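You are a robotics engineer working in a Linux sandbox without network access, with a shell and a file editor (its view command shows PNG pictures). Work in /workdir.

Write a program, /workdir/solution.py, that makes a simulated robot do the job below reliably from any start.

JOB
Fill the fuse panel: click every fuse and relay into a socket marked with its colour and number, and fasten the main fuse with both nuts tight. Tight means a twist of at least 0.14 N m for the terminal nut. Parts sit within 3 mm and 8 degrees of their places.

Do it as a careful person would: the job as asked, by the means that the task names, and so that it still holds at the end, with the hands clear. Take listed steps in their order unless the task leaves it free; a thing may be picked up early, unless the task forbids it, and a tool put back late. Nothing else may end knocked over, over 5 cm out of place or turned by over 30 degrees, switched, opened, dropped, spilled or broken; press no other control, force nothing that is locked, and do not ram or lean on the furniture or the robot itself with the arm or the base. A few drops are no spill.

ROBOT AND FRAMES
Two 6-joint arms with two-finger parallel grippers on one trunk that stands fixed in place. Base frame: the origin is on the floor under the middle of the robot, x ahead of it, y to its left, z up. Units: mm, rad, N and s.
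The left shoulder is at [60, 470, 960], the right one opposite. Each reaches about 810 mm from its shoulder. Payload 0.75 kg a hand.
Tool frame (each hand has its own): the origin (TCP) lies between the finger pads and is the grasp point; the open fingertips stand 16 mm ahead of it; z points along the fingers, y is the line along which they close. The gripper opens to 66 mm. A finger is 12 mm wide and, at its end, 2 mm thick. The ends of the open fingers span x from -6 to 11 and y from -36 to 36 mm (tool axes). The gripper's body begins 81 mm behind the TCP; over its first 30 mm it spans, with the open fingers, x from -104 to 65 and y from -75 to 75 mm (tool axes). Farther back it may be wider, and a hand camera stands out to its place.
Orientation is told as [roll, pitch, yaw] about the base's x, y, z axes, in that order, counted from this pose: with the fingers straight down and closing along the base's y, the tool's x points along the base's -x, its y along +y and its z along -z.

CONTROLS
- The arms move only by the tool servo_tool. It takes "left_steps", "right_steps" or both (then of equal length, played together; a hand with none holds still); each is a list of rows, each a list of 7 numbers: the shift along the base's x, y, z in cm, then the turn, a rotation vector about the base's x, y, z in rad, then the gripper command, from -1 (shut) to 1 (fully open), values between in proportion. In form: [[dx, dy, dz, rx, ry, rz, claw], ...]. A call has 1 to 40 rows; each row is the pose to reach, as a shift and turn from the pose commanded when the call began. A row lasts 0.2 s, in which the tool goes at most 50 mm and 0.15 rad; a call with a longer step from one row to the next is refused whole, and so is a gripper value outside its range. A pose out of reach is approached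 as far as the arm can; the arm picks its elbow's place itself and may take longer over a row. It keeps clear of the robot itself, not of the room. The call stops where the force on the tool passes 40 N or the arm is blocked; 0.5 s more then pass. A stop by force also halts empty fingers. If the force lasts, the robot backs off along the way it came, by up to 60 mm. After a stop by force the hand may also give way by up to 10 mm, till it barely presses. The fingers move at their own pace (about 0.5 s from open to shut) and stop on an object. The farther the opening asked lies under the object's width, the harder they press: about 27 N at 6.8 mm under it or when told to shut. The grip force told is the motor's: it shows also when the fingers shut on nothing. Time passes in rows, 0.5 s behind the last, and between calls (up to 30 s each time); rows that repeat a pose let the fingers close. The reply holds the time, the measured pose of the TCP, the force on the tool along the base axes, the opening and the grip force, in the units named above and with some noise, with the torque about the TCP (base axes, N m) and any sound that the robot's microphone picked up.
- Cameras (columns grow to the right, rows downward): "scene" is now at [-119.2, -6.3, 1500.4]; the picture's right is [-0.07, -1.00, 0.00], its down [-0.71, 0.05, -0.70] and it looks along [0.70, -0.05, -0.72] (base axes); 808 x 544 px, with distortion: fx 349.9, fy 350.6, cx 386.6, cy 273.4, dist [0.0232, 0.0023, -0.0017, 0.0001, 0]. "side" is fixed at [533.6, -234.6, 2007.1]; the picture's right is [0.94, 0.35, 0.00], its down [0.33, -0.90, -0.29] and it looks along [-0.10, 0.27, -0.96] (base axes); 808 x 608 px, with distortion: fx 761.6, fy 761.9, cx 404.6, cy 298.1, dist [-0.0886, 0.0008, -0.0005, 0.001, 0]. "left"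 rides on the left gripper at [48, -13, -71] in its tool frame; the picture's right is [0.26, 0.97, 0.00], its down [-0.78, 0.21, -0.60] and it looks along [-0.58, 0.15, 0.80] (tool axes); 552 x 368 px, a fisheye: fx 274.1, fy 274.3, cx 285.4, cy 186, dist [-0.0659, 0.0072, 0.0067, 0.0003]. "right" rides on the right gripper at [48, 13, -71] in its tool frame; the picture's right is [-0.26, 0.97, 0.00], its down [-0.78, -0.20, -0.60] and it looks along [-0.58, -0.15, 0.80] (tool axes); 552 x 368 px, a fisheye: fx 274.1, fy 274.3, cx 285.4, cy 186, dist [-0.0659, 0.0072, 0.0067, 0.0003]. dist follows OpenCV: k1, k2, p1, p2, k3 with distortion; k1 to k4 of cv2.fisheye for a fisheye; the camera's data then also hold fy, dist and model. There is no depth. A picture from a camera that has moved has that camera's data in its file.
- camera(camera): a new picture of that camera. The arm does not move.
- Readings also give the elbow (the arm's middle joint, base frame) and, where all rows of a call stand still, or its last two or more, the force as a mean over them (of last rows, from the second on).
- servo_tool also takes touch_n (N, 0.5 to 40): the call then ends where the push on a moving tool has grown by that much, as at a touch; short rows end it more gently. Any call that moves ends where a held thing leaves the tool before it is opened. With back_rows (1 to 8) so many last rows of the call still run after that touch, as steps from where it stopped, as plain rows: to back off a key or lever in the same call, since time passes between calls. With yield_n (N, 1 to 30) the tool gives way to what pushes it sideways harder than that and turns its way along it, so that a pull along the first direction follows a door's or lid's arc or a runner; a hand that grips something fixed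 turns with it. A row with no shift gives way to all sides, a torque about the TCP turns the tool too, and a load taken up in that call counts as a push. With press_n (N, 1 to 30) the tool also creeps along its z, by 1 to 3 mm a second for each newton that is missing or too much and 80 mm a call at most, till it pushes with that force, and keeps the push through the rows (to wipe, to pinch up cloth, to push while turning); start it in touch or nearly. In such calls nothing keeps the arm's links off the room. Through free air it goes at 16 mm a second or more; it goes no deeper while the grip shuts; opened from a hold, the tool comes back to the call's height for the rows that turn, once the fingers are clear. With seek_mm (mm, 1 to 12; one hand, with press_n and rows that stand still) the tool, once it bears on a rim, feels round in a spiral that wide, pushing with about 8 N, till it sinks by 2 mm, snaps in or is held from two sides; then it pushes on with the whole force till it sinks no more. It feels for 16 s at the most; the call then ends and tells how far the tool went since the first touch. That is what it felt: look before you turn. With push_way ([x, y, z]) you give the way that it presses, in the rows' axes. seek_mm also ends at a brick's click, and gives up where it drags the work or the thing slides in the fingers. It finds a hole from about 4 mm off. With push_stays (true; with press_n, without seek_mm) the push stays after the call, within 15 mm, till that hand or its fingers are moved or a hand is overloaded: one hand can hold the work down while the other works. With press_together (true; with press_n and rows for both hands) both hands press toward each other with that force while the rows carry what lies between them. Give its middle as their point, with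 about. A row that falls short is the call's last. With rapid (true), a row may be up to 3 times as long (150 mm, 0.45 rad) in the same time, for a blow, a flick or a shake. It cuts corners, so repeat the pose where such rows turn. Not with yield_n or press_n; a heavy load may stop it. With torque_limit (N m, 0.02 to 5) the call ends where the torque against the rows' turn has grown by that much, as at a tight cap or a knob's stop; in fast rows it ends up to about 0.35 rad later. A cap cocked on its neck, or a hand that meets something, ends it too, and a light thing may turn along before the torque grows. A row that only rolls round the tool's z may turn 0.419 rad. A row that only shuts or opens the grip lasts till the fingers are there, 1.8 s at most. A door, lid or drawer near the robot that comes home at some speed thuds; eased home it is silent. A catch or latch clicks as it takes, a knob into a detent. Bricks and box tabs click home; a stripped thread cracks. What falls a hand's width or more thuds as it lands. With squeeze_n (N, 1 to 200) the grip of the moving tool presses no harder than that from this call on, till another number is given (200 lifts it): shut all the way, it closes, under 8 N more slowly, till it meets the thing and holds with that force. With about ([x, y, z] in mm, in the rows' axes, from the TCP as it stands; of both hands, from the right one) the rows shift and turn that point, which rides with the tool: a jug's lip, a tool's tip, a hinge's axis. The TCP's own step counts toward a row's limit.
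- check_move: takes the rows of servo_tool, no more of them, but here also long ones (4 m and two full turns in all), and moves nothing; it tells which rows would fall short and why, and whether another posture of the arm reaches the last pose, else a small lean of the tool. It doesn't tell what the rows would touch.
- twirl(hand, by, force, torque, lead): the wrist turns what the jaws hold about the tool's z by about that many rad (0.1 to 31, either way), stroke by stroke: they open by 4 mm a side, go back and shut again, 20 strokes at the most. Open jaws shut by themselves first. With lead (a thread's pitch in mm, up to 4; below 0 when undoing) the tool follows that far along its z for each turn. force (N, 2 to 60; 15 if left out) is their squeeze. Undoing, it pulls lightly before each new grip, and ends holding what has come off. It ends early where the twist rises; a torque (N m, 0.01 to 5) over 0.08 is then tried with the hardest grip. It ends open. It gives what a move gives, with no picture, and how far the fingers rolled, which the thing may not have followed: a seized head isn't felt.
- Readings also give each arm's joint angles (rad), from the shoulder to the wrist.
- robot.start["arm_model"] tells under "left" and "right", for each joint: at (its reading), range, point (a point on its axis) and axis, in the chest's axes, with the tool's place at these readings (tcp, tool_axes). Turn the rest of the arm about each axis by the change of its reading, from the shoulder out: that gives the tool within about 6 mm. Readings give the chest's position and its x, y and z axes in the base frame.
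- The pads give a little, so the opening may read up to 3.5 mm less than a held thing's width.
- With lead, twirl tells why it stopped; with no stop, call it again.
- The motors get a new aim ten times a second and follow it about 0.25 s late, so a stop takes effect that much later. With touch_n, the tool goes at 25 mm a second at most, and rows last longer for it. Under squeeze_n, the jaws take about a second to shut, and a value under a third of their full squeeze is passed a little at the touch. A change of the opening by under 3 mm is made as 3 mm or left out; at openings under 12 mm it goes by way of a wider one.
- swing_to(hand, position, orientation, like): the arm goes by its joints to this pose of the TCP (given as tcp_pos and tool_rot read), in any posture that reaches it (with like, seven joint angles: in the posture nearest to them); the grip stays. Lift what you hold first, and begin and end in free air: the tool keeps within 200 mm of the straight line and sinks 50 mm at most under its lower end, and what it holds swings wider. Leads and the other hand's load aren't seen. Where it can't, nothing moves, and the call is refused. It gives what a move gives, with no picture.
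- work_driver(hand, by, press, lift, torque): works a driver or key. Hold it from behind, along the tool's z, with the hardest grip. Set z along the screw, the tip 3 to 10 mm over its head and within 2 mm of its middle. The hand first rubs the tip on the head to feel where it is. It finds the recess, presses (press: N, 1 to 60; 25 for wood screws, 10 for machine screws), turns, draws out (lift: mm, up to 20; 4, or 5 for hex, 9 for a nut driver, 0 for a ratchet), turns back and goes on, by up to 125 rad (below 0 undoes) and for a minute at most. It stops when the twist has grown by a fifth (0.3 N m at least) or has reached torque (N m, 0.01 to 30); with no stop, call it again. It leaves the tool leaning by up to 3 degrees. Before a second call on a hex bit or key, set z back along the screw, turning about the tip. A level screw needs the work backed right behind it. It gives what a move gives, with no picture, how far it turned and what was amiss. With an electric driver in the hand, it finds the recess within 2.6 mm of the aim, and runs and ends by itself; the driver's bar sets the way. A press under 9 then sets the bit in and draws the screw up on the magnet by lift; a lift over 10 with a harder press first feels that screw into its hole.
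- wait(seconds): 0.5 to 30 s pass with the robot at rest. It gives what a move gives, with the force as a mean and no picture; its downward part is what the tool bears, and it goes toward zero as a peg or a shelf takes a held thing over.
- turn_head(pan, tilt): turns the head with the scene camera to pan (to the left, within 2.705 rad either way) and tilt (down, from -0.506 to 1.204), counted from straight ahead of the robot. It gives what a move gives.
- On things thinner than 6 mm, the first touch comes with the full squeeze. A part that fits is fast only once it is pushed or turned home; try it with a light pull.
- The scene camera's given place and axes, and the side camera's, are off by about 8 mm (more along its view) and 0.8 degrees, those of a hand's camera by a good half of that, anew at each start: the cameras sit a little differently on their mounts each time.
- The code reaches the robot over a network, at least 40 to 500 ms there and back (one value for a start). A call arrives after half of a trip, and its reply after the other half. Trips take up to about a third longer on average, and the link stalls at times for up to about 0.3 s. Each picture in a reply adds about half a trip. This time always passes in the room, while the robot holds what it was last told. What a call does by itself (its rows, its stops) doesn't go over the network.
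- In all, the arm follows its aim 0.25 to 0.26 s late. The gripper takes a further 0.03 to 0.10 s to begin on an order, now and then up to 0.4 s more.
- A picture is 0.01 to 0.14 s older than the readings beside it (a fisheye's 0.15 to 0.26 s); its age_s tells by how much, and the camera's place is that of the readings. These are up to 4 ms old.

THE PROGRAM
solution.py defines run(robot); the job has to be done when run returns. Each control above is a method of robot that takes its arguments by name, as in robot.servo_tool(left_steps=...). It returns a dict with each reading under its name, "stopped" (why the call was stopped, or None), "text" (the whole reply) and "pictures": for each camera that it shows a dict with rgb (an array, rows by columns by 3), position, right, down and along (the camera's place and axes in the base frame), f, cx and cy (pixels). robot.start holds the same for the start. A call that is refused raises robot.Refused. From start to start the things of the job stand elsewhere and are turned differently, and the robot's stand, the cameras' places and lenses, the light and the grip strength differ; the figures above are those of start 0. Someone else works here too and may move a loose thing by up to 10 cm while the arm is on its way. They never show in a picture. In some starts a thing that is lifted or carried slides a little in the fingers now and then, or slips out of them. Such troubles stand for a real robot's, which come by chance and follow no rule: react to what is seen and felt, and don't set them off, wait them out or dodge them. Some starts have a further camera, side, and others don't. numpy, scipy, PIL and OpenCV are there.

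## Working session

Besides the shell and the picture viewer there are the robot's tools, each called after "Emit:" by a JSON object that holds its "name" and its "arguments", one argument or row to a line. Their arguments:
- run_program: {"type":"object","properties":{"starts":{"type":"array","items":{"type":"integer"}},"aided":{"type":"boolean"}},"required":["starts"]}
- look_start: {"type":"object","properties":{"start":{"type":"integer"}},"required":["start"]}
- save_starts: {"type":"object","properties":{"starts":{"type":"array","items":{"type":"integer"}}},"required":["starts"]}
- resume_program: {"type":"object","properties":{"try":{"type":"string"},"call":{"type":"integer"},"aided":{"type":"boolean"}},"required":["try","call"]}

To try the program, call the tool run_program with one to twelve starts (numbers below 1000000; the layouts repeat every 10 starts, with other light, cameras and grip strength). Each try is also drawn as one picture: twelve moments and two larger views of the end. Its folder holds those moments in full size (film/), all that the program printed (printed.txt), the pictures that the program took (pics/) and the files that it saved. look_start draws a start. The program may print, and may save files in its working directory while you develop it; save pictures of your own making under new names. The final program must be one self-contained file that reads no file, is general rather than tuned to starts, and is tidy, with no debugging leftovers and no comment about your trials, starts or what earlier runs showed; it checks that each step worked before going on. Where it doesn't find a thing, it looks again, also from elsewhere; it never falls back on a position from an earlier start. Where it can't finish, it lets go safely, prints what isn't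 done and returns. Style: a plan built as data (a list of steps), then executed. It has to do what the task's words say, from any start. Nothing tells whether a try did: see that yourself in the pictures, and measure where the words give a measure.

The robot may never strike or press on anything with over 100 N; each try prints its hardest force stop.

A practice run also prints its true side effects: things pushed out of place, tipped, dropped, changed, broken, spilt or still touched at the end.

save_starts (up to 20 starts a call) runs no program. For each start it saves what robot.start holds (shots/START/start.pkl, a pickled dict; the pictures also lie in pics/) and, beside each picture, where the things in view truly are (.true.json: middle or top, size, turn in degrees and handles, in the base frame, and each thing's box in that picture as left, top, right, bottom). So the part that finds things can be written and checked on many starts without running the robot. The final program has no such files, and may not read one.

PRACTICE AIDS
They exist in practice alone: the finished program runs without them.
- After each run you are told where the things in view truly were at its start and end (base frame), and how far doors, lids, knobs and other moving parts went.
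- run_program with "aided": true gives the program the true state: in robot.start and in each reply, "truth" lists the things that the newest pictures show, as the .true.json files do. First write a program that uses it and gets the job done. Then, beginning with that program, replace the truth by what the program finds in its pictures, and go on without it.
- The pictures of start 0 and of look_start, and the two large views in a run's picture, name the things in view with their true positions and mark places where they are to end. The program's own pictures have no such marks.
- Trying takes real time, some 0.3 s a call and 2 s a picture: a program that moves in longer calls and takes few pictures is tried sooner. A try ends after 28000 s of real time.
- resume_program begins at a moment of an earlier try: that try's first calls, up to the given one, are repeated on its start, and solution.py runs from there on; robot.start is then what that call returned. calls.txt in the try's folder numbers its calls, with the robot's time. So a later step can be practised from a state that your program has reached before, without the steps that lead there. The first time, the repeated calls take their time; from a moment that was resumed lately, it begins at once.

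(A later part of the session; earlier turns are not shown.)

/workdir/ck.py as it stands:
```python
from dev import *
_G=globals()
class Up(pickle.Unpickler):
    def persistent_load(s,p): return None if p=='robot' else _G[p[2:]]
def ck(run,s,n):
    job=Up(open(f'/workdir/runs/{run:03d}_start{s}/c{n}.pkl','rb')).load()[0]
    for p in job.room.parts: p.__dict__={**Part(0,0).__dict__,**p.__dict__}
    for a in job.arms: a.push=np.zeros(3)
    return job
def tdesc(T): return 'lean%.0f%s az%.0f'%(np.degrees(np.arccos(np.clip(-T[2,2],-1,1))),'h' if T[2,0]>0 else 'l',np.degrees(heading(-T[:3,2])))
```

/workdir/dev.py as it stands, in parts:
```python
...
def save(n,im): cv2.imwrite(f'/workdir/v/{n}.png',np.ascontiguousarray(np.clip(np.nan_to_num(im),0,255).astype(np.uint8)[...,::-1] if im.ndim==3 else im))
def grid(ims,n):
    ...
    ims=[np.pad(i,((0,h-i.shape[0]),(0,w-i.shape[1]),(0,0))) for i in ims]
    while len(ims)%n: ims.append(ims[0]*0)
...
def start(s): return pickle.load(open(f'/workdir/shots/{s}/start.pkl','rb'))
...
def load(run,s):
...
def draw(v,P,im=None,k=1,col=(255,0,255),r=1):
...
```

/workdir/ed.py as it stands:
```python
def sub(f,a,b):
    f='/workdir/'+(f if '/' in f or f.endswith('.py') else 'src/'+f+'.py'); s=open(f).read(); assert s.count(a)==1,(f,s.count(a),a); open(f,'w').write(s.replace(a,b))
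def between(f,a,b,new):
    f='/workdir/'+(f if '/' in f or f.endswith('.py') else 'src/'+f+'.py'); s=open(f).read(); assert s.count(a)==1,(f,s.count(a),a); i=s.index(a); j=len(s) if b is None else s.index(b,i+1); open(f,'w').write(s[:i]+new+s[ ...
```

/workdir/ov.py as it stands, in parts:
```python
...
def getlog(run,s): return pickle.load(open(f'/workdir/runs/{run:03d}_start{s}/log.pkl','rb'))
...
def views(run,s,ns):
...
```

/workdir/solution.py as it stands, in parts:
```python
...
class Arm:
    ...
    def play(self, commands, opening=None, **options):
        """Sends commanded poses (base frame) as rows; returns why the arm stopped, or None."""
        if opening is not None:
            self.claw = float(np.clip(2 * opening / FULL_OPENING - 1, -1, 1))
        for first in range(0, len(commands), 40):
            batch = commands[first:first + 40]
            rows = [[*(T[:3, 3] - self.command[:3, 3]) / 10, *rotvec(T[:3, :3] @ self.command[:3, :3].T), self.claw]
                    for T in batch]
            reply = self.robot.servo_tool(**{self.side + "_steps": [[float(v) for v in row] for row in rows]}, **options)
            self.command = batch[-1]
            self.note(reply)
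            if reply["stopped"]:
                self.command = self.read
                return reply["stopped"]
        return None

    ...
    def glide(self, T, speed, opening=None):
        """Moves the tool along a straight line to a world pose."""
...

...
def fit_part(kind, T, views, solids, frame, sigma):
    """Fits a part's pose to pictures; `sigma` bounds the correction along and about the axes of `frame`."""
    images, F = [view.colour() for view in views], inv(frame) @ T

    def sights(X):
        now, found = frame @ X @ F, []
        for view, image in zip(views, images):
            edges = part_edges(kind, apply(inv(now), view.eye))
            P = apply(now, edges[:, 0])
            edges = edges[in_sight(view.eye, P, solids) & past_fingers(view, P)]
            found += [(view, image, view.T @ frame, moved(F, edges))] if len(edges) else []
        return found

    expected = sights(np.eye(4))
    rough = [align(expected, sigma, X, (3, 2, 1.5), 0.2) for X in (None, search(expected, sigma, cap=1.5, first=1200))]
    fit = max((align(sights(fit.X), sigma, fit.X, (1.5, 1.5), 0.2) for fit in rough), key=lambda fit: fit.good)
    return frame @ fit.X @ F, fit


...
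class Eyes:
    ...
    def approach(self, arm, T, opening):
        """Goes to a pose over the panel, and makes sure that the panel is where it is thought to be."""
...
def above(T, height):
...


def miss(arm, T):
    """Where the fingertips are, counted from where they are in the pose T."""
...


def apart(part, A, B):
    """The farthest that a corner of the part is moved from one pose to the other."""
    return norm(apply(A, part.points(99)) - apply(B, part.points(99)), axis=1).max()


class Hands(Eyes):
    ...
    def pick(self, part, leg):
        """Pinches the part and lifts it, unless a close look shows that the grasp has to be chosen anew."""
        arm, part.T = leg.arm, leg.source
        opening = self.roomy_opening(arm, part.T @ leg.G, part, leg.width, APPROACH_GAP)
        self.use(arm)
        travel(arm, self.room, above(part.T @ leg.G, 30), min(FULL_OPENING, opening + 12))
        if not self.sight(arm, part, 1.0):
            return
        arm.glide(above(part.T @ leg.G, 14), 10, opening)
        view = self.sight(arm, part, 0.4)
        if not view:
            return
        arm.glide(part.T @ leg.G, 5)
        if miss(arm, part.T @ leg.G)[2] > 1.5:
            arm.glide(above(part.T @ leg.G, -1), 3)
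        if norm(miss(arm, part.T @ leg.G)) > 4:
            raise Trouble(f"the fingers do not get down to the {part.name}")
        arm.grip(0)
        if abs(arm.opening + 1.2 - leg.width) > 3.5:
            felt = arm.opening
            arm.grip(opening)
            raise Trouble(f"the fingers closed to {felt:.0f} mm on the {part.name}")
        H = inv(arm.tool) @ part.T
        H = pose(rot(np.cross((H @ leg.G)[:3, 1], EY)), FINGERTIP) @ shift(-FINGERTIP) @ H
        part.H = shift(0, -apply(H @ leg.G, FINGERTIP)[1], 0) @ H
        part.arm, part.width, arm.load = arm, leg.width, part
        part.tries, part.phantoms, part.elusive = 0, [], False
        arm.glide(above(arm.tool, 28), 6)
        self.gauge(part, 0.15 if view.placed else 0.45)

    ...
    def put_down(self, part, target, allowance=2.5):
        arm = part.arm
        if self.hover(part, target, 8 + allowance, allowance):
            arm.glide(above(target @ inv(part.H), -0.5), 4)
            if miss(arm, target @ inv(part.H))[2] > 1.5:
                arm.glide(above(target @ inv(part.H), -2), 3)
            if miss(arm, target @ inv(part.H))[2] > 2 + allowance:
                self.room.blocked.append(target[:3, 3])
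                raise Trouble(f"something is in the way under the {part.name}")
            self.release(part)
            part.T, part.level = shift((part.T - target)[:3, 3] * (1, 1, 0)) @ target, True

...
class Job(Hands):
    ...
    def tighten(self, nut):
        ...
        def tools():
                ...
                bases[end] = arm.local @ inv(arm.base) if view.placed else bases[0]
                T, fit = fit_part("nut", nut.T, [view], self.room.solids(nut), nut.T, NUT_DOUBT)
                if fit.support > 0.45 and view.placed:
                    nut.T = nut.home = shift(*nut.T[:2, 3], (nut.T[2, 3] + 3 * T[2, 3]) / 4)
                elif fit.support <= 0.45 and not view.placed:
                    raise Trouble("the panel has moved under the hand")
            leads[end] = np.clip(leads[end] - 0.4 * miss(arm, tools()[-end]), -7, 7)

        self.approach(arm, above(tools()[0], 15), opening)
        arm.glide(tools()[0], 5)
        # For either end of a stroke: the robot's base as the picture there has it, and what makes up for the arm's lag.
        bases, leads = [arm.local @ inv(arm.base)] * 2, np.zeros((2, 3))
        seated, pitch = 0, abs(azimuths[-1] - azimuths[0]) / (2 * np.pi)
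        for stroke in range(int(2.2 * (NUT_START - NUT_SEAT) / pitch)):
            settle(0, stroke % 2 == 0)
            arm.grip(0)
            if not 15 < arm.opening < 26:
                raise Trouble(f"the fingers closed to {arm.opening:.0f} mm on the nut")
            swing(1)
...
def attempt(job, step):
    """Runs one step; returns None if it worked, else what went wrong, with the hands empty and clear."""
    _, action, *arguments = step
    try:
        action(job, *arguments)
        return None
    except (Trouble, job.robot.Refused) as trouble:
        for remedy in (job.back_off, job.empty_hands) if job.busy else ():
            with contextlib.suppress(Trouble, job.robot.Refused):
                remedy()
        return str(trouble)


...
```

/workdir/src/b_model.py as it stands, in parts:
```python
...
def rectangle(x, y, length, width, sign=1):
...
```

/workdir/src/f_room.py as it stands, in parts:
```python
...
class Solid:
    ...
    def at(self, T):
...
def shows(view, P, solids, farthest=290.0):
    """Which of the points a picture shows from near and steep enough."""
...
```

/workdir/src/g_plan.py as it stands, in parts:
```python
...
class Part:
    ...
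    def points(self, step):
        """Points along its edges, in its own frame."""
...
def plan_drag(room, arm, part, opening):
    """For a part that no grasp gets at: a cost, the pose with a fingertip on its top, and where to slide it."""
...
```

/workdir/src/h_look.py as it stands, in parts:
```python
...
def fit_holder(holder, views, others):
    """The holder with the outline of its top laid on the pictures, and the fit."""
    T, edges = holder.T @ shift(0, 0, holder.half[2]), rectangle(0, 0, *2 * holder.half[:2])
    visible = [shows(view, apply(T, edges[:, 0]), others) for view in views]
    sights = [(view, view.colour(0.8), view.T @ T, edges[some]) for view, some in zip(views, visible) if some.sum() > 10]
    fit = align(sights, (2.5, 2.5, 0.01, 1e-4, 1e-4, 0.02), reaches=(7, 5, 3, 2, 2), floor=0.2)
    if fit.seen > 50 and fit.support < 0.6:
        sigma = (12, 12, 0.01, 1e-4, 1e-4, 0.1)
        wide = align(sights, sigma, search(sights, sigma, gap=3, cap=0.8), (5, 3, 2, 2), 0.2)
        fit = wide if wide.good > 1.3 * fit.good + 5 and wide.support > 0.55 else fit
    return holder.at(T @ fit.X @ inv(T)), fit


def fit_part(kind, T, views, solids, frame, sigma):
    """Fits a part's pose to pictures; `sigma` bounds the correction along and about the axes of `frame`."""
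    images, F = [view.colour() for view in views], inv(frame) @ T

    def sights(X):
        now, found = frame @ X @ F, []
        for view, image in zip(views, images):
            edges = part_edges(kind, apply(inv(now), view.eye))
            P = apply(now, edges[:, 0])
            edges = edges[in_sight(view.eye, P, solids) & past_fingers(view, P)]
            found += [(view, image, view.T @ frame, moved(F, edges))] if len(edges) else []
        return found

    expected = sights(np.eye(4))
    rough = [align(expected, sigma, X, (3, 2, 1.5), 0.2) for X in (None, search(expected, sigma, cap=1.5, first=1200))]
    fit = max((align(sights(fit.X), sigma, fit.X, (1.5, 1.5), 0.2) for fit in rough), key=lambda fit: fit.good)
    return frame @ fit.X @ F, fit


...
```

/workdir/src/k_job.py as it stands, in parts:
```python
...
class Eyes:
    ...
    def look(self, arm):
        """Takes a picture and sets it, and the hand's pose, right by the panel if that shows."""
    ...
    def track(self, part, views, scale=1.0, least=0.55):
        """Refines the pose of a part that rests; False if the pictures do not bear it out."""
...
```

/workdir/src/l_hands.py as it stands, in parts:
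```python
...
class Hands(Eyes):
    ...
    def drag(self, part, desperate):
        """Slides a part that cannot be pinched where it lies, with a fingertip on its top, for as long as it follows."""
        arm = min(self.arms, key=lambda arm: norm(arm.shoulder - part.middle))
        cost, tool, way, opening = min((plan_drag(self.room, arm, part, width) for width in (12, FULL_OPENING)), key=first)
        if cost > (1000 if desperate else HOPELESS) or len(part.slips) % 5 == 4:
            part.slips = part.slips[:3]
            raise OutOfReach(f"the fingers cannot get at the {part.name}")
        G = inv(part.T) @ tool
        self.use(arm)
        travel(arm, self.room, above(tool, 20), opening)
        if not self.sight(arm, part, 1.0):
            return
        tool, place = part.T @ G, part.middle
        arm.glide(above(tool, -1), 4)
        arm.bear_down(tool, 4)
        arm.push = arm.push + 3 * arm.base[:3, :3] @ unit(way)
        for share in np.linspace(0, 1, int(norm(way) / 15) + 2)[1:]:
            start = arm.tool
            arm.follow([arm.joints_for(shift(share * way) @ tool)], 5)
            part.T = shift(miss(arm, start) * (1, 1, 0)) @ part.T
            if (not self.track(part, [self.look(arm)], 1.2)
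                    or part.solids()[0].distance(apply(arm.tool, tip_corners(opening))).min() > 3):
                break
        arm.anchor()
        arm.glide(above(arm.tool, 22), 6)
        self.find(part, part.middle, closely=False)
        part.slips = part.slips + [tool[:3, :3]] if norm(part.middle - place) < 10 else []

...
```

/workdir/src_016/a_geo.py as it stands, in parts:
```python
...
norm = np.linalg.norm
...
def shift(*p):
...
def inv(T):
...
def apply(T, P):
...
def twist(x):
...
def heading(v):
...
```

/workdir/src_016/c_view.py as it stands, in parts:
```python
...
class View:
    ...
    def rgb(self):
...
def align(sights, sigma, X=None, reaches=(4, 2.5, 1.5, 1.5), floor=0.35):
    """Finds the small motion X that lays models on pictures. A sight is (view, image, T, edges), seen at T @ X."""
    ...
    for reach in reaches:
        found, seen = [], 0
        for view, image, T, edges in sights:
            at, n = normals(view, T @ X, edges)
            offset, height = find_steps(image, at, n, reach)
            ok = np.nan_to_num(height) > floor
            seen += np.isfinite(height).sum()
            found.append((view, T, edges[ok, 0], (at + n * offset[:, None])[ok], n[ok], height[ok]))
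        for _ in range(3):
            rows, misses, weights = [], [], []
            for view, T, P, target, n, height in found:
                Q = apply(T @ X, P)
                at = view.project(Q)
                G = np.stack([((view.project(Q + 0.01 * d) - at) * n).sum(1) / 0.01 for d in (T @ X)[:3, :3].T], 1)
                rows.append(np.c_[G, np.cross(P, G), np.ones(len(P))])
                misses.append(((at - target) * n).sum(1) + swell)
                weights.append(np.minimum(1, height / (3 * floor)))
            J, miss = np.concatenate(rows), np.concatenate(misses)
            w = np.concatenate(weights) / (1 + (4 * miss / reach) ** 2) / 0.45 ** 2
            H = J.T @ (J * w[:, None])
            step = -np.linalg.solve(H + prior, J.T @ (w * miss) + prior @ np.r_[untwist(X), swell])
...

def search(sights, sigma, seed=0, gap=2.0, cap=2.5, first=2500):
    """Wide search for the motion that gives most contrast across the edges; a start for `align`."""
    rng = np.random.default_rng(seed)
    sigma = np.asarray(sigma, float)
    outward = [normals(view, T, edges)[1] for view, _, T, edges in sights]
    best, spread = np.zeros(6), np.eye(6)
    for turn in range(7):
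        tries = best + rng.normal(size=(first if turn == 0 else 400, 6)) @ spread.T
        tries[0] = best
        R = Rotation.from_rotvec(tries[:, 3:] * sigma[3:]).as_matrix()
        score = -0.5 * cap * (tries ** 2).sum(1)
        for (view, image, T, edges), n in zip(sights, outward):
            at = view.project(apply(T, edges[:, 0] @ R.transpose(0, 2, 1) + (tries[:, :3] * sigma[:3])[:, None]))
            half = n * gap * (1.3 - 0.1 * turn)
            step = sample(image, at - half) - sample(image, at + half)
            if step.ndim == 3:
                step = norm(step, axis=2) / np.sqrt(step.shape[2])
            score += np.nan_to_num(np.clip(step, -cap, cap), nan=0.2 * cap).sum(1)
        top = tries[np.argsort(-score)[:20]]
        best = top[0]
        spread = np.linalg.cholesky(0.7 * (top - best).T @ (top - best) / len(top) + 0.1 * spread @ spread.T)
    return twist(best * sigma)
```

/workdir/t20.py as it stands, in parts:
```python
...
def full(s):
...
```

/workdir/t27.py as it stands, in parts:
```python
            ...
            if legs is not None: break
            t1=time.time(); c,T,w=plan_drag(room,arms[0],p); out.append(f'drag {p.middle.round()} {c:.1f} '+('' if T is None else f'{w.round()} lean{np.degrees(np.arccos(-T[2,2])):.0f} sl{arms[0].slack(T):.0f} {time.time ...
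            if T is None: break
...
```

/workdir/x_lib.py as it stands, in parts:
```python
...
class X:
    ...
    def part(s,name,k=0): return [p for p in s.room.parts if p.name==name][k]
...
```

Emit:
{"name": "resume_program", "arguments": {
  "try": "016_start33",
  "call": 301
}}

```text
start 33: the program ran to its end; ended at 1064 s after 125 calls; force stops 0; side effects: none; picture: runs/029_start33/film.png
truly, at the start (base frame, mm): main fuse middle [545.0, 200.0, 826.0], turned -15.0 degrees; green blade fuse middle [544.0, 320.0, 804.0], turned 163.0 degrees; yellow blade fuse middle [456.0, 181.0, 804.0], turned -27.0 degrees; blue blade fuse middle [500.0, 318.0, 804.0], turned -25.0 degrees; orange blade fuse middle [458.0, 110.0, 804.0], turned 118.0 degrees; yellow blade fuse middle [702.0, 108.0, 804.0], turned -55.0 degrees; red blade fuse middle [553.0, 411.0, 804.0], turned -49.0 degrees; green blade fuse middle [646.0, 382.0, 804.0], turned -88.0 degrees; orange blade fuse middle [589.0, 331.0, 804.0], turned -46.0 degrees; pink cartridge fuse middle [553.0, -159.0, 819.0], turned -93.0 degrees; yellow cartridge fuse middle [602.0, -257.0, 819.0], turned -93.0 degrees; green cartridge fuse middle [497.0, -204.0, 819.0], turned -93.0 degrees; pink cartridge fuse middle [548.0, -255.0, 819.0], turned -93.0 degrees; red cartridge fuse middle [607.0, -161.0, 819.0], turned -93.0 degrees; black relay middle [494.0, -252.0, 825.0], turned -93.0 degrees; white relay middle [604.0, -209.0, 825.0], turned -93.0 degrees
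truly, at the end (base frame, mm): main fuse middle [554.0, 194.0, 826.0], turned -21.0 degrees; green blade fuse middle [544.0, 320.0, 804.0], turned 163.0 degrees; yellow blade fuse middle [531.0, 21.0, 828.0], turned -90.0 degrees; blue blade fuse middle [531.0, 79.0, 828.0], turned -90.0 degrees; orange blade fuse middle [531.0, -66.0, 828.0], turned 90.0 degrees; yellow blade fuse middle [531.0, 108.0, 829.0], turned -90.0 degrees; red blade fuse middle [531.0, -8.0, 828.0], turned -90.0 degrees; green blade fuse middle [531.0, -37.0, 829.0], turned -90.0 degrees; orange blade fuse middle [531.0, 50.0, 828.0], turned -90.0 degrees; pink cartridge fuse middle [553.0, -159.0, 819.0], turned -93.0 degrees; yellow cartridge fuse middle [602.0, -257.0, 819.0], turned -93.0 degrees; green cartridge fuse middle [497.0, -204.0, 819.0], turned -93.0 degrees; pink cartridge fuse middle [548.0, -255.0, 819.0], turned -93.0 degrees; red cartridge fuse middle [607.0, -161.0, 819.0], turned -93.0 degrees; black relay middle [494.0, -252.0, 825.0], turned -93.0 degrees; white relay middle [604.0, -209.0, 825.0], turned -93.0 degrees
190 MB 12 steps 1064 s 336 real {'FIND': 5, 'DRAG': 4, 'TRACKFAIL': 5, 'press': 1}
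```

```bash
cd /workdir && cut -c1-150 runs/029_start33/ev.txt | head -90
```

```text
301 0 STEP click a blade into socket 2
301 0 FIND yellow blade 126,71,-25
312 764 stock 5 ['-6,-239@177', '4,211@-0'] []
312 764 found 127,72,-24 0.00,1.00,-0.00 True
312 764 DRAG yellow blade 127,72,-24
312 764 dragplan 10.0 lean43l az142 35,197,0 12 sl2
312 764 dragplan 9.8 lean42l az163 35,197,0 66.0 sl2
314 778 track yellow blade 53/82 1.9,-0.1,-0.2 0.0,0.1,-0.7 
318 784 TRACKFAIL yellow blade 17/26 0.2,-0.1,0.0 -0.0,0.1,-3.0 
320 787 FIND yellow blade 130,86,-24
335 822 track green blade 55/63 0.4,-0.1,-1.0 -0.1,0.0,0.2 panel 330/339 -0.2,0.0,0.2
335 822 stock 7 ['-6,-239@177', '-0,211@0'] []
335 822 found 128,86,-24 0.00,1.00,-0.00 True
335 822 dragged 128,86,-24
335 822 DRAG yellow blade 128,86,-24
335 822 dragplan 8.3 lean45l az135 31,177,0 12 sl4
335 822 dragplan 8.4 lean46l az130 31,177,0 66.0 sl5
337 837 track yellow blade 45/66 -0.4,-0.1,-0.7 -0.1,-0.1,-1.2 panel 73/91 -1.4,0.8,0.6
341 843 TRACKFAIL yellow blade 17/27 -0.1,0.0,-0.1 -0.0,0.0,-0.0 panel 56/68 0.0,-0.0,0.3
343 847 FIND yellow blade 126,99,-25
356 880 track green blade 59/71 -0.2,-0.0,-0.9 0.1,-0.0,-0.3 panel 279/291 -0.6,-0.1,0.4
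356 880 stock 6 ['-6,-239@177', '-0,211@-0'] []
356 880 found 126,100,-25 -0.00,1.00,-0.00 True
356 880 dragged 126,100,-25
356 880 DRAG yellow blade 126,100,-25
356 880 dragplan 7.4 lean43l az141 30,167,0 12 sl9
356 880 dragplan 7.6 lean43l az140 30,167,0 66.0 sl6
358 896 track yellow blade 51/66 0.7,0.1,-0.8 -0.1,-0.1,0.2 panel 44/46 -1.1,0.4,0.6
362 902 TRACKFAIL yellow blade 27/49 -0.8,-0.8,0.6 -0.2,-0.1,-2.1 panel 45/46 -0.2,0.4,-0.2
364 906 FIND yellow blade 128,115,-26
377 935 stock 6 ['-6,-239@177', '-2,211@-0'] []
377 935 found 127,115,-24 -0.00,1.00,-0.00 True
377 935 dragged 127,115,-24
377 935 DRAG yellow blade 127,115,-24
377 935 dragplan 5.0 lean43l az148 6,170,0 12 sl12
377 935 dragplan 5.1 lean43l az149 6,170,0 66.0 sl10
379 954 track yellow blade 57/82 1.8,0.3,-1.4 0.0,0.0,-0.1 
383 960 TRACKFAIL yellow blade 36/66 0.2,-0.2,0.5 -0.1,-0.2,-2.5 
385 964 FIND yellow blade 129,129,-26
396 995 track green blade 38/52 0.2,0.4,-0.1 -0.1,-0.0,1.4 panel 238/252 -1.1,0.4,-0.2
396 995 TRACKFAIL black main 98/370 2.6,-5.0,-2.9 -0.0,-0.1,-4.7 panel 241/246 0.4,-0.3,0.6
396 995 detect black main 1.04 -24,162,-4 0.00,-0.00,1.00
396 995 stock 5 ['-6,-239@177', '16,211@0'] []
396 995 found 127,128,-25 0.00,1.00,-0.00 True
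396 995 dragged 127,128,-25
396 995 pick yellow blade left 29 127,128,-25 lean42l az124 sl3 -> -38,226,-6 lean42l az-120 
398 1004 track yellow blade 46/61 1.8,-2.2,-1.1 0.5,0.3,0.9 panel 103/110 -1.3,1.0,1.1
400 1006 track yellow blade 38/49 -0.1,-0.2,0.1 0.3,0.1,0.9 panel 44/44 -0.5,0.5,-0.0
402 1010 grip op 27.9 F 32.7 125.7,129.8,-26.2
404 1012 gauge yellow blade 42/54 d-2.1 n1 0.9,0.1,-0.1 0.0,-0.0,0.1 op 27.9 panel 103/112 0.2,-0.4,-0.1
404 1012 put yellow blade -35,225,-6 lean42l az-105
407 1021 gauge yellow blade 40/56 d-4.5 n1 0.6,-0.0,-0.6 0.1,0.4,-0.1 op 27.9 
408 1023 release yellow blade -33.3,223.5,-6.1 15.1,119.4,118.7
410 1027 pick yellow blade left 29 -30,234,-6 lean39h az75 sl52 -> -48,76,-7 lean51l az90 last
412 1031 track yellow blade 59/74 -3.3,-0.7,-0.5 -0.0,0.0,-1.0 
414 1033 track yellow blade 65/74 0.4,0.3,0.9 -0.1,0.0,-0.2 
416 1036 grip op 27.9 F 32.6 -32.8,235.9,-6.4
418 1038 gauge yellow blade 54/57 d-0.3 n1 0.6,-0.1,0.1 0.4,0.1,-0.7 op 27.9 
421 1046 gauge yellow blade 51/59 d-0.5 n1 -0.1,-0.1,-0.1 0.3,-0.2,-0.4 op 27.9 panel 240/278 -0.6,0.4,0.1
423 1060 HEARD snap
424 1061 press yellow blade lean55l az94 -0.6,0.6,10.6 -0.2,0.3,0.0 => -0.3,0.7,1.0 -4.1,-2.8,1.2 CLICK  F -6,2,0 sank
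424 1061 release yellow blade -47.9,77.0,-6.0 4.4,-6.4,-178.6
```

```bash
cd /workdir && cat > t69.py <<'E'
from ov import *
from ck import ck
job=ck(16,33,301); room=job.room; h=[h for h in room.holders if h.T[1,3]>0][0]
L=getlog(29,33); ns=[m['n'] for m in L['V']]; ims=[]
for a,b in ((301,312),(320,335),(343,356),(364,377),(385,396)):
    V=views(29,33,[n for n in ns if a<n<=b])
    new,f=fit_holder(h,V,[room.panel]); print(a,[v.n for v in V],new.T[:2,3].round(1),np.degrees(heading(new.T[:3,0])).round(1),f.good,f.seen)
    for dx in (8,16):
        n2,f=fit_holder(h.at(shift(dx,-4,0)),V,[room.panel]); print('   ',n2.T[:2,3].round(1),np.degrees(heading(n2.T[:3,0])).round(1),f.good,f.seen)
    if a==301:
      for v in V[:6]:
        im=v.rgb.copy()
        for hh,c in ((new,(0,255,255)),(n2,(255,0,255))):
            P=apply(hh.T@shift(0,0,hh.half[2]),rectangle(0,0,*2*hh.half[:2])[:,0]); P=P[apply(v.T,P)[:,2]>5]; draw(v,P,im,1,c,1)
        ims.append(im)
save('o',grid(ims,3))
E
python t69.py
```

```text
301 [303, 305, 308, 310, 312] [  4.1 210.9] -0.1 149 224
    [ 15.8 210.9] -0.0 182 248
    [ 15.9 210.8] -0.0 192 249
320 [322, 324, 327, 329, 331, 333, 335] [ 15.6 210.7] 0.1 271 373
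    [ 15.6 210.7] 0.1 289 413
    [ 19.4 210.7] 0.0 266 420
343 [345, 347, 350, 352, 354, 356] [  4.1 210.8] -0.0 179 342
    [ 16.  210.8] -0.0 231 373
    [ 16.4 210.8] -0.0 215 388
364 [366, 368, 371, 373, 375, 377] [  0.7 210.7] -0.2 233 475
    [ 16.1 210.6] -0.1 302 490
    [ 20.4 210.6] -0.1 302 492
385 [387, 390, 392, 394, 396] [ 15.7 210.6] 0.1 202 328
    [ 15.8 210.6] 0.1 207 351
    [ 15.8 210.6] 0.0 211 353
```

View /workdir/v/o.png

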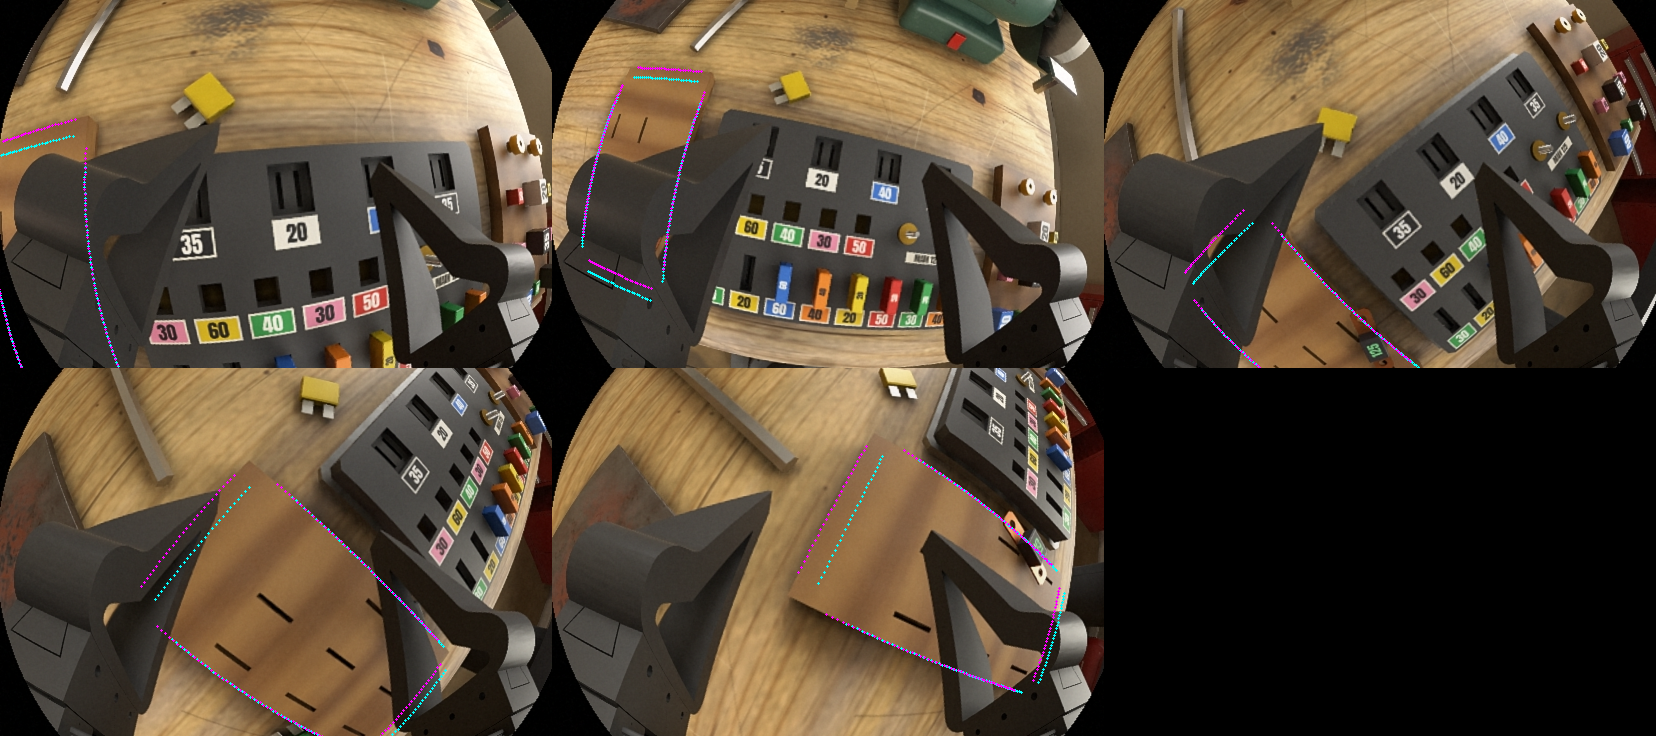

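```bash
cd /workdir && python - <<'E'
from ed import *
between('h_look','    fit = align(sights, (2.5, 2.5, 0.01','def fit_part(','''    sigma = (12, 12, 0.01, 1e-4, 1e-4, 0.1)
    fit = align(sights, np.divide(sigma, 5), reaches=(7, 5, 3, 2, 2), floor=0.2)
    for X in [shift(-12, 0, 0), shift(12, 0, 0), search(sights, sigma, gap=3, cap=0.8)] if fit.seen > 100 else []:
        other = align(sights, sigma, X, (7, 5, 3, 2, 2), 0.2)
        fit = other if other.good > 1.08 * fit.good + 5 and other.support > 0.5 else fit
    return holder.at(T @ fit.X @ inv(T)), fit


''')
sub('l_hands',"self.track(part, [self.look(arm)], 1.2)","self.track(part, [self.look(arm)], 1.2, 0.35)")
E
python t69.py; cat t20.py | head -30
```

```text
301 [303, 305, 308, 310, 312] [ 15.8 210.9] -0.0 175 218
    [ 15.8 210.9] -0.0 184 248
    [ 15.9 210.8] -0.0 184 249
320 [322, 324, 327, 329, 331, 333, 335] [ 15.6 210.7] 0.1 271 373
    [ 15.6 210.7] 0.1 289 413
    [ 19.4 210.7] 0.0 262 420
343 [345, 347, 350, 352, 354, 356] [ 21.4 210.8] -0.0 210 327
    [ 16.  210.8] -0.0 227 373
    [ 16.  210.8] -0.1 235 385
364 [366, 368, 371, 373, 375, 377] [ 20.4 210.6] -0.0 277 456
    [ 16.  210.6] -0.1 300 490
    [ 20.4 210.6] -0.1 305 492
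385 [387, 390, 392, 394, 396] [ 15.7 210.8] -0.1 207 327
    [ 15.8 210.6] 0.0 211 351
    [ 15.8 210.6] 0.0 211 353
from dev import *
import os
def scene(s):
    D=load(12,s); V=D['V']; room=Room(); S=[v for v in V if v.tag=='survey']; f=f'/tmp/h{s}.pkl'
    if not os.path.exists(f): pickle.dump((read_labels([v for v in V if v.tag=='cal']),[(H.T,H.half) for H in (find_holder([v for v in S if (v.h=='left')==(sign>0)],sign,[room.panel]) for sign in(1,-1))]),open(f,'wb'))
    room.labels,hs=pickle.load(open(f,'rb')); room.holders=[Solid(-h,h,T=T) for T,h in hs]; return D,S,room
if __name__=='__main__':
  for s in map(int,sys.argv[1:]):
    D,S,room=scene(s); P,_=true_parts(s); t=time.time(); out=[]
    for name in dict.fromkeys(p.name for p in P):
        Q=[p for p in P if p.name==name]; r=detect(Q[0].kind,Q[0].colour,S,room,faces=1); o=[]
        for (sc,T),_ in r[:len(Q)+1]:
            d=min(norm(Part(Q[0].kind,'',T).middle[:2]-q.middle[:2]) for q in Q); o.append(f'{sc:.2f}'+('' if d<9 else f'x{d:.0f}'))
        out.append(name[:2]+name.split()[1][:2]+' '+'/'.join(o))
    print(s,round(time.time()-t),'; '.join(out))
def full(s):
    D,S,room=scene(s)
    for d in pickle.load(open(f'/workdir/v/parts{s}.pkl','rb')): p=Part(d['kind'],d['colour']); p.T,p.level=d['T'],d['level']; room.parts.append(p)
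    room.unseen=0; return D,S,room
```

```bash
cd /workdir && python - <<'E'
from ed import *
sub('h_look',"if fit.seen > 100 else []","if len(sights) > 2 else []")
E
cat > t70.py <<'E'
from t20 import *
rng=np.random.default_rng(0)
for s in range(10):
    D,S,room=full(s); o=[]
    for h in room.holders:
        V=[v for v in S if shows(v,apply(h.T@shift(0,0,h.half[2]),rectangle(0,0,*2*h.half[:2])[:,0]),[room.panel]).sum()>10]
        e=[]
        for k in range(6):
            vs=V if k==0 else [V[i] for i in rng.permutation(len(V))[:3]]
            d=rng.normal(size=3)*(7,7,.04)*(k>2)
            new,f=fit_holder(h.at(h.T@twist((d[0],d[1],0,0,0,d[2]))@inv(h.T)),vs,[room.panel]); e.append('%.0f%s'%(norm(new.points(999)-h.points(999),axis=1).max(),'' if f.good>=100 else '?'))
        o.append(f'{len(V)}: '+' '.join(e))
    print(s,' | '.join(o))
E
python t70.py
python - <<'E'
from ed import *
sub('t27.py',"c,T,w=plan_drag(room,arms[0],p)","c,T,w,_=plan_drag(room,arms[0],p,66)")
E
(python t27.py 0 1 2 3 4 > v/r1.txt & python t27.py 5 6 7 8 9 > v/r2.txt; wait); cat v/r1.txt v/r2.txt | cut -c1-600
```

```text
0 12: 0 2? 1? 1 1 0? | 12: 0 3 3 1 1 13?
1 9: 0 1 0 2? 2? 0 | 12: 0 4? 2? 2? 0 4?
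2 12: 0 1 1 1 1 2 | 14: 1 5 4? 2? 3 3?
3 12: 0 1 1? 0 2 0 | 13: 0 1? 1 5 24? 9?
4 12: 0 1 1? 1 1 1? | 11: 0 0 0 6? 3 2
5 13: 0 1 0 0 10 1 | 11: 0 4? 0 1 9 0
6 9: 0 2 1 0 2? 2? | 12: 3 3? 2? 3 10? 12?
7 12: 0 1 0 1 0 0 | 12: 0 0 0 2 1 0
8 14: 0 1 1 0 1 1 | 13: 0 0 1 0 20? 0
9 10: 0 0 0 1 1 1 | 12: 0 2? 0? 2? 1 22?
0 29 s; 5:inf NONE; drag [145.  39. -25.] 3.6 [  5. 140.   0.] lean43 sl20 7s; 10 L29 27h 27h @-5,77 > L29 42h 48l; 1:inf NONE; drag [113. 116. -25.] 1.6 [18. 36.  0.] lean27 sl27 4s; 10 L29 20h 21h @-22,95 > L29 39h 51l; 16:12 R26 36h 36h @30,-105 > L22 48h 48h
  nut -98.1 right 0.68 l 13 31
  nut -48.1 left 0.54 l 13 31
1 12 s; 
  nut -48.1 left 0.4 l 16 31
  nut -98.1 right 0.68 l 14 31
2 13 s; 3:17 L34 27l 27l @-16,34 > L29 42h 48l
  nut -98.1 right 0.61 l 13 31
  nut -48.1 left 0.61 l 14 31
3 15 s; 1:inf NONE; drag [126.  71. -25.] 11.7 [ 35. 197.   0.] lean41 sl1 3s; 20 L29 51l 51l @-66,114 > L29 39h 51l; 16:18 R34 48l 48l; 15:23 R22 33h 33h @-109,15 > L34 48l 48l; m:12 L25 24h 24h @-109,-15 > R25 42h 42h
  nut -98.1 right 0.75 l 12 31
  nut -48.1 left 0.82 l 9 31
4 10 s; 
  nut -98.1 right 0.68 l 14 31
  nut -48.1 left 0.4 l 16 31
5 11 s; 16:13 R26 38h 39h @30,-105 > L22 51h 51h
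  nut -98.1 right 0.68 l 13 31
  nut -48.1 left 0.54 l 13 31
6 15 s; 
  nut -98.1 right 0.61 l 14 31
  nut -48.1 left 0.4 l 16 31
7 15 s; 
  nut -98.1 right 0.68 l 14 31
  nut -48.1 left 0.4 l 16 31
8 29 s; 5:inf NONE; drag [125. 241. -24.] 1.3 [ 17. -11.   0.] lean17 sl73 14s; 10 L29 26l 27l @-6,80 > L29 42h 48l
  nut -98.1 right 0.61 l 13 31
  nut -48.1 left 0.4 l 16 31
9 13 s; 
  nut -48.1 left 0.4 l 16 31
  nut -98.1 right 0.68 l 14 31
```

```bash
cd /workdir && cat > t71.py <<'E'
from dev import *
for d in sorted(glob.glob('/workdir/runs/01[456]_start*')):
    L=pickle.load(open(d+'/log.pkl','rb'))['log']; o=[]
    for h in ('left','right'):
        Q=np.array([c['r'][h+'_joint angles'] for c in L if h+'_joint angles' in c['r']]); n=[c['n'] for c in L if h+'_joint angles' in c['r']]
        o.append(f'{h[0]} pitch {Q[:,5].min():.2f}..{Q[:,5].max():.2f} r4 {Q[:,4].min():.1f}..{Q[:,4].max():.1f} r6 {Q[:,6].min():.1f}..{Q[:,6].max():.1f}'+(f' FLIP@{n[np.argmax(Q[:,5]<0)]}x{(Q[:,5]<0).sum()}' if Q[:,5].min()<0 else ''))
    print(d[-11:],' | '.join(o))
m=start(0)['arm_model']['left']; print(np.round(m['range'],2).tolist(), m['at'])
E
python t71.py
```

```text
014_start20 l pitch 0.37..1.79 r4 -1.8..1.9 r6 -2.9..2.9 | r pitch 0.32..1.86 r4 -1.7..1.9 r6 -2.8..2.9Traceback (most recent call last):
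  File "/workdir/t71.py", line 3, in <module>
    L=pickle.load(open(d+'/log.pkl','rb'))['log']; o=[]
                  ~~~~^^^^^^^^^^^^^^^^^^^
FileNotFoundError: [Errno 2] No such file or directory: '/workdir/runs/014_start21/log.pkl'
```

```bash
cd /workdir && sed -i "s#glob.glob('/workdir/runs/01\[456\]_start\*')#[os.path.dirname(f) for f in glob.glob('/workdir/runs/01[456]_start*/log.pkl')]#; 1a import os" t71.py && python t71.py
```

```text
014_start20 l pitch 0.37..1.79 r4 -1.8..1.9 r6 -2.9..2.9 | r pitch 0.32..1.86 r4 -1.7..1.9 r6 -2.8..2.9
014_start24 l pitch 0.39..1.82 r4 -1.8..1.6 r6 -2.9..2.9 | r pitch 0.36..1.76 r4 -1.7..1.6 r6 -2.8..2.8
014_start25 l pitch 0.36..1.79 r4 -1.9..1.9 r6 -2.9..2.6 | r pitch 0.37..1.80 r4 -1.8..1.7 r6 -2.8..2.9
014_start26 l pitch 0.41..1.80 r4 -1.5..1.3 r6 -2.9..2.7 | r pitch 0.40..1.79 r4 -1.8..1.5 r6 -2.8..2.5
014_start27 l pitch 0.41..1.71 r4 -1.9..1.9 r6 -2.9..2.8 | r pitch 0.36..1.44 r4 -1.7..1.6 r6 -2.8..2.7
014_start28 l pitch 0.32..1.76 r4 -1.3..1.8 r6 -2.9..2.8 | r pitch 0.37..1.62 r4 -1.7..1.5 r6 -2.8..2.8
014_start29 l pitch 0.36..1.94 r4 -1.3..1.7 r6 -2.8..2.4 | r pitch 0.42..1.69 r4 -1.9..1.5 r6 -2.8..2.5
015_start30 l pitch 0.37..1.73 r4 -1.8..1.9 r6 -2.9..2.9 | r pitch 0.41..1.84 r4 -1.6..1.5 r6 -2.6..2.8
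015_start33 l pitch 0.35..1.77 r4 -1.8..1.7 r6 -2.9..3.0 | r pitch 0.25..1.57 r4 -1.7..1.9 r6 -2.8..2.7
015_start34 l pitch 0.49..1.80 r4 -1.4..1.7 r6 -2.9..2.4 | r pitch 0.41..1.78 r4 -1.8..1.6 r6 -2.8..2.7
015_start35 l pitch 0.36..1.66 r4 -2.2..1.9 r6 -2.9..2.7 | r pitch 0.40..1.68 r4 -1.7..1.5 r6 -2.7..2.8
015_start37 l pitch 0.33..1.71 r4 -1.4..2.0 r6 -2.9..2.3 | r pitch 0.44..1.56 r4 -1.6..1.5 r6 -2.7..3.0
015_start38 l pitch 0.40..1.99 r4 -1.6..1.6 r6 -2.8..2.6 | r pitch 0.45..1.70 r4 -1.9..1.5 r6 -2.8..2.8
016_start33 l pitch 0.38..1.77 r4 -1.8..1.7 r6 -2.8..2.9 | r pitch 0.33..1.57 r4 -1.7..1.9 r6 -2.6..2.7
016_start35 l pitch 0.36..1.66 r4 -1.9..1.9 r6 -2.9..2.8 | r pitch 0.40..1.68 r4 -1.7..1.5 r6 -2.8..2.8
[[-3.05, 3.05], [-1.82, 1.22], [0.0, 0.0], [0.03, 3.11], [-3.05, 3.05], [-1.83, 2.2], [-3.05, 3.05]] [0.36652, -0.01379, 0.0, 1.65405, -0.00105, 1.52158, 0.36285]
```

```bash
cd /workdir && python - <<'E'
from ed import *
sub('l_hands','''        arm.glide(part.T @ leg.G, 5)
        if miss(arm, part.T @ leg.G)[2] > 1.5:
            arm.glide(above(part.T @ leg.G, -1), 3)
        if norm(miss(arm, part.T @ leg.G)) > 4:
''','''        if norm(descend(arm, part.T @ leg.G)) > 4:
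''')
sub('l_hands','''def apart(part, A, B):''','''def descend(arm, T):
    """Goes down to a pose, and once more if the fingertips have stayed above it; returns their miss."""
    arm.glide(T, 5)
    if miss(arm, T)[2] > 1.5:
        arm.glide(above(T, -1), 3)
    return miss(arm, T)


def apart(part, A, B):''')
sub('l_hands','''            arm.glide(above(target @ inv(part.H), -0.5), 4)
            if miss(arm, target @ inv(part.H))[2] > 1.5:
                arm.glide(above(target @ inv(part.H), -2), 3)
            if miss(arm, target @ inv(part.H))[2] > 2 + allowance:
''','''            if descend(arm, above(target @ inv(part.H), -0.7))[2] > 2.7 + allowance:
''')
sub('m_job','''        self.approach(arm, above(tools()[0], 15), opening)
        arm.glide(tools()[0], 5)
''','''        for _ in range(3):
            self.approach(arm, above(tools()[0], 15), opening)
            if descend(arm, tools()[0])[2] < 4:
                break
''')
sub('m_job','''    except (Trouble, job.robot.Refused) as trouble:
        for remedy in (job.back_off, job.empty_hands) if job.busy else ():
            with contextlib.suppress(Trouble, job.robot.Refused):
                remedy()
        return str(trouble)
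''','''    except Exception as trouble:
        for remedy in (job.back_off, job.empty_hands) if job.busy else ():
            with contextlib.suppress(Exception):
                remedy()
        return str(trouble)
''')
sub('d_arm','''        for first in range(0, len(commands), 40):
            batch = commands[first:first + 40]''','''        for start in range(0, len(commands), 40):
            batch = commands[start:start + 40]''')
sub('c_view','def search(sights, sigma, seed=0, gap=2.0, cap=2.5, first=2500):','def search(sights, sigma, gap=2.0, cap=2.5, count=2500):')
sub('c_view','default_rng(seed)','default_rng(0)')
sub('c_view','size=(first if turn','size=(count if turn')
sub('h_look','cap=1.5, first=1200','cap=1.5, count=1200')
E
grep -n "seed\|search(" src/*.py; sed -n 1,84p src/c_view.py; cat src/e_panel.py; cat mk.sh; ./mk.sh src/*.py; awk 'length>125' solution.py | wc -l; python -m pyflakes solution.py 2>&1 | head
```

```text
src/c_view.py:169:def search(sights, sigma, gap=2.0, cap=2.5, count=2500):
src/e_panel.py:40:    for seed in range(6):
src/e_panel.py:41:        fit = align(sights, 2 * np.asarray(sigma), search(rough, sigma, seed, first=4000))
src/e_panel.py:69:    fit = max((align(sights, sigma, search(sights, sigma, seed, gap=3.0, cap=1.5), floor=0.2) for seed in range(4)),
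src/h_look.py:124:    for X in [shift(-12, 0, 0), shift(12, 0, 0), search(sights, sigma, gap=3, cap=0.8)] if len(sights) > 2 else []:
src/h_look.py:144:    rough = [align(expected, sigma, X, (3, 2, 1.5), 0.2) for X in (None, search(expected, sigma, cap=1.5, count=1200))]
# ----------------------------------------------------------------------------------------------
# Pictures, and fitting of edge models to them.
# ----------------------------------------------------------------------------------------------

GLARE = np.sqrt(232 + 8)                    # the level of a feature image over which nothing can be told apart


def sample(image, uv):
    """The image at these pixels; NaN outside it."""
    count = uv.size // 2
    rows = np.zeros((count // 256 + 1, 256, 2), np.float32)
    rows.reshape(-1, 2)[:count] = uv.reshape(-1, 2)
    values = cv2.remap(image, rows, None, cv2.INTER_LINEAR, borderValue=(np.nan,) * 4)
    return values.reshape((-1,) + image.shape[2:])[:count].reshape(uv.shape[:-1] + image.shape[2:])


class View:
    """One picture with its lens. `given` is the camera's pose as told, `T` takes world points to its axes."""

    def __init__(self, picture):
        self.raw = np.array(picture["rgb"], np.uint8)
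        axes = np.array([picture["right"], picture["down"], picture["along"]], float).T
        self.given = pose(nearest_rotation(axes), picture["position"])
        self.f = np.array([picture["f"], picture.get("fy", picture["f"])], float)
        self.c = np.array([picture["cx"], picture["cy"]], float)
        self.k = np.r_[np.asarray(picture.get("dist", ()), float), np.zeros(5)]
        self.fisheye = picture.get("model") == "fisheye"
        self.T = inv(self.given)
        self.neutral, self.likeness = None, {}
        self.hidden = np.zeros(self.raw.shape[:2], bool)
        if self.fisheye:
            rows, columns = np.indices(self.hidden.shape)
            self.hidden = np.hypot(columns - self.c[0], rows - self.c[1]) > 0.99 * self.f[0]

    @property
    def rgb(self):
        return self.raw.astype(np.float32)

    @property
    def eye(self):
        return inv(self.T)[:3, 3]

    def project(self, P):
        """Pixels of points in the camera's axes."""
        x, y, z, k = P[..., 0], P[..., 1], P[..., 2], self.k
        if self.fisheye:
            r = np.hypot(x, y) + 1e-9
            angle = np.arctan2(r, z)
            t = np.minimum(angle * angle, 2.5)
            gain = angle * (1 + t * (k[0] + t * (k[1] + t * (k[2] + t * k[3])))) / r
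            u, v = gain * x, gain * y
        else:
            x, y = x / np.maximum(z, 1), y / np.maximum(z, 1)
            r2 = np.minimum(x * x + y * y, 4.0)
            gain = 1 + r2 * (k[0] + r2 * (k[1] + r2 * k[4]))
            u = x * gain + 2 * k[2] * x * y + k[3] * (r2 + 2 * x * x)
            v = y * gain + k[2] * (r2 + 2 * y * y) + 2 * k[3] * x * y
        return np.stack([u, v], -1) * self.f + self.c

    def pixels(self, P):
        return self.project(apply(self.T, P))

    def ray(self, column, row):
        """World direction in which a fisheye's pixel looks."""
        d = (np.stack([column, row], -1) - self.c) / self.f
        angles = np.linspace(0, 1.4, 50)
        radii = (self.project(np.c_[np.sin(angles), 0 * angles, np.cos(angles)])[:, 0] - self.c[0]) / self.f[0]
        angle = np.interp(norm(d, axis=-1), radii, angles)[..., None]
        return np.concatenate([unit(d) * np.sin(angle), np.cos(angle)], -1) @ self.T[:3, :3]

    def cover(self, corners, grow=2):
        """Mask of the convex body with these corners (camera's axes)."""
        t = np.linspace(0, 0.5, 3)[:, None, None, None]
        points = (corners[None, :, None] * t + corners[None, None] * (1 - t)).reshape(-1, 3)
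        mask = np.zeros(self.hidden.shape, np.uint8)
        hull = cv2.convexHull(self.project(points).round().astype(np.int32))
        cv2.fillConvexPoly(mask, hull, 1)
        if grow:
            cv2.polylines(mask, [hull], True, 1, 2 * grow + 1)
        return mask > 0

    def feature(self, values, blur):
        """A smoothed feature image with NaN where something is in the way."""
        image = cv2.GaussianBlur(np.sqrt(values + 8), (0, 0), blur)
# ----------------------------------------------------------------------------------------------
# Finding the panel, and calibrating an arm on its labels.
# ----------------------------------------------------------------------------------------------

def find_panel(view):
    """The panel's pose in the base frame from an overview picture, with a score from 0 to 1."""
    step = 2.0
    xs, ys = np.arange(250, 850, step), np.arange(-450, 600, step)
    grey = np.sqrt(view.rgb.max(2) + 8)
    best = (-1.0, None)
    for z in (830, 790, 870):
        top = np.nan_to_num(sample(grey, view.pixels(ground(xs, ys, z))), nan=8.0)
        top = cv2.GaussianBlur(top, (0, 0), 1.0) - cv2.GaussianBlur(top, (0, 0), 9.0)
        for yaw in np.radians(np.arange(-24, 25, 3)):
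            P = ground(np.arange(-42, 43) * step, np.arange(-62, 63) * step, 0) @ rz(yaw)
            pattern = np.zeros(P.shape[:2], np.float32)
            for x, y, length, width in LABELS:
                pattern[(np.abs(P[..., 0] - x) < length / 2) & (np.abs(P[..., 1] - y) < width / 2)] = 1
            pattern = cv2.GaussianBlur(pattern, (0, 0), 1.5) - cv2.GaussianBlur(pattern, (0, 0), 9.0)
            scores = cv2.matchTemplate(top, pattern, cv2.TM_CCOEFF_NORMED)
            i, j = np.unravel_index(scores.argmax(), scores.shape)
            score = scores[i, j] - 0.08 * (z != 830)
            if score > best[0]:
                best = (score, pose(rz(yaw), (xs[i + 42], ys[j + 62], z)))
    return best


def fit_panel(arm, view, sigma, solids=(), wide=False):
    """Fits the panel to a hand camera's picture; the correction is a motion in the tool's frame."""
    edges, T = np.concatenate([LABEL_EDGES] + SOCKET_EDGES), inv(arm.mount)
    at, n = normals(view, view.T, edges)
    resolved = ((view.pixels(edges[:, 0] + edges[:, 2]) - at) * n).sum(1) > 0.7
    use = resolved & in_sight(view.eye, edges[:, 0], solids, 1.5)
    edges = moved(inv(view.tool), edges)
    sights = [(view, view.grey(), T, edges[use])]
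    if not wide:
        return align(sights, sigma, reaches=(3, 2, 1.5))
    rough = [(view, view.grey(1.5), T, edges[:len(LABEL_EDGES):2])]
    best = None
    for seed in range(6):
        fit = align(sights, 2 * np.asarray(sigma), search(rough, sigma, seed, first=4000))
        if best is None or fit.good > best.good:
            best = fit
        if best.support > 0.7:
            break
    return best


def root_of(information, sigma):
    """Square root of the information that is left once an error of `sigma` is allowed for."""
    covariance = np.linalg.inv(information + 1e-6 * np.diag(1 / np.square(sigma))) + np.diag(np.square(sigma))
    return np.linalg.cholesky(np.linalg.inv(covariance)).T


def record_sighting(arm, view, fit):
    camera = view.tool @ inv(fit.X) @ arm.mount
    arm.sightings.append((view.q, camera, root_of(fit.information, [0.3] * 3 + [0.0015] * 3)))


def fit_fingers(arm, views):
    """Finds the camera's place on the gripper from the fingers' outline, in pictures with changing background."""
    sights = []
    for opening in sorted({round(view.opening / 10) for view in views}):
        group = [view for view in views if round(view.opening / 10) == opening]
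        mean = np.mean([view.rgb.mean(2) for view in group], 0)
        image = -cv2.GaussianBlur(np.sqrt(mean + 8), (0, 0), 0.6)
        sights.append((group[0], image, inv(arm.given_mount), finger_edges(np.mean([view.opening for view in group]))))
    sigma = [5.0] * 3 + [0.008] * 3
    fit = max((align(sights, sigma, search(sights, sigma, seed, gap=3.0, cap=1.5), floor=0.2) for seed in range(4)),
              key=lambda fit: fit.good)
    arm.finger_fit = (inv(fit.X) @ arm.given_mount, root_of(fit.information, [0.1] * 3 + [0.001] * 3))
    return fit


#!/bin/bash
# usage: mk.sh files... -> solution.py
cat "$@" | grep -v '^from \(geo\|kin\|base\) import' > /workdir/solution.py
8
python3.13: No module named pyflakes
```

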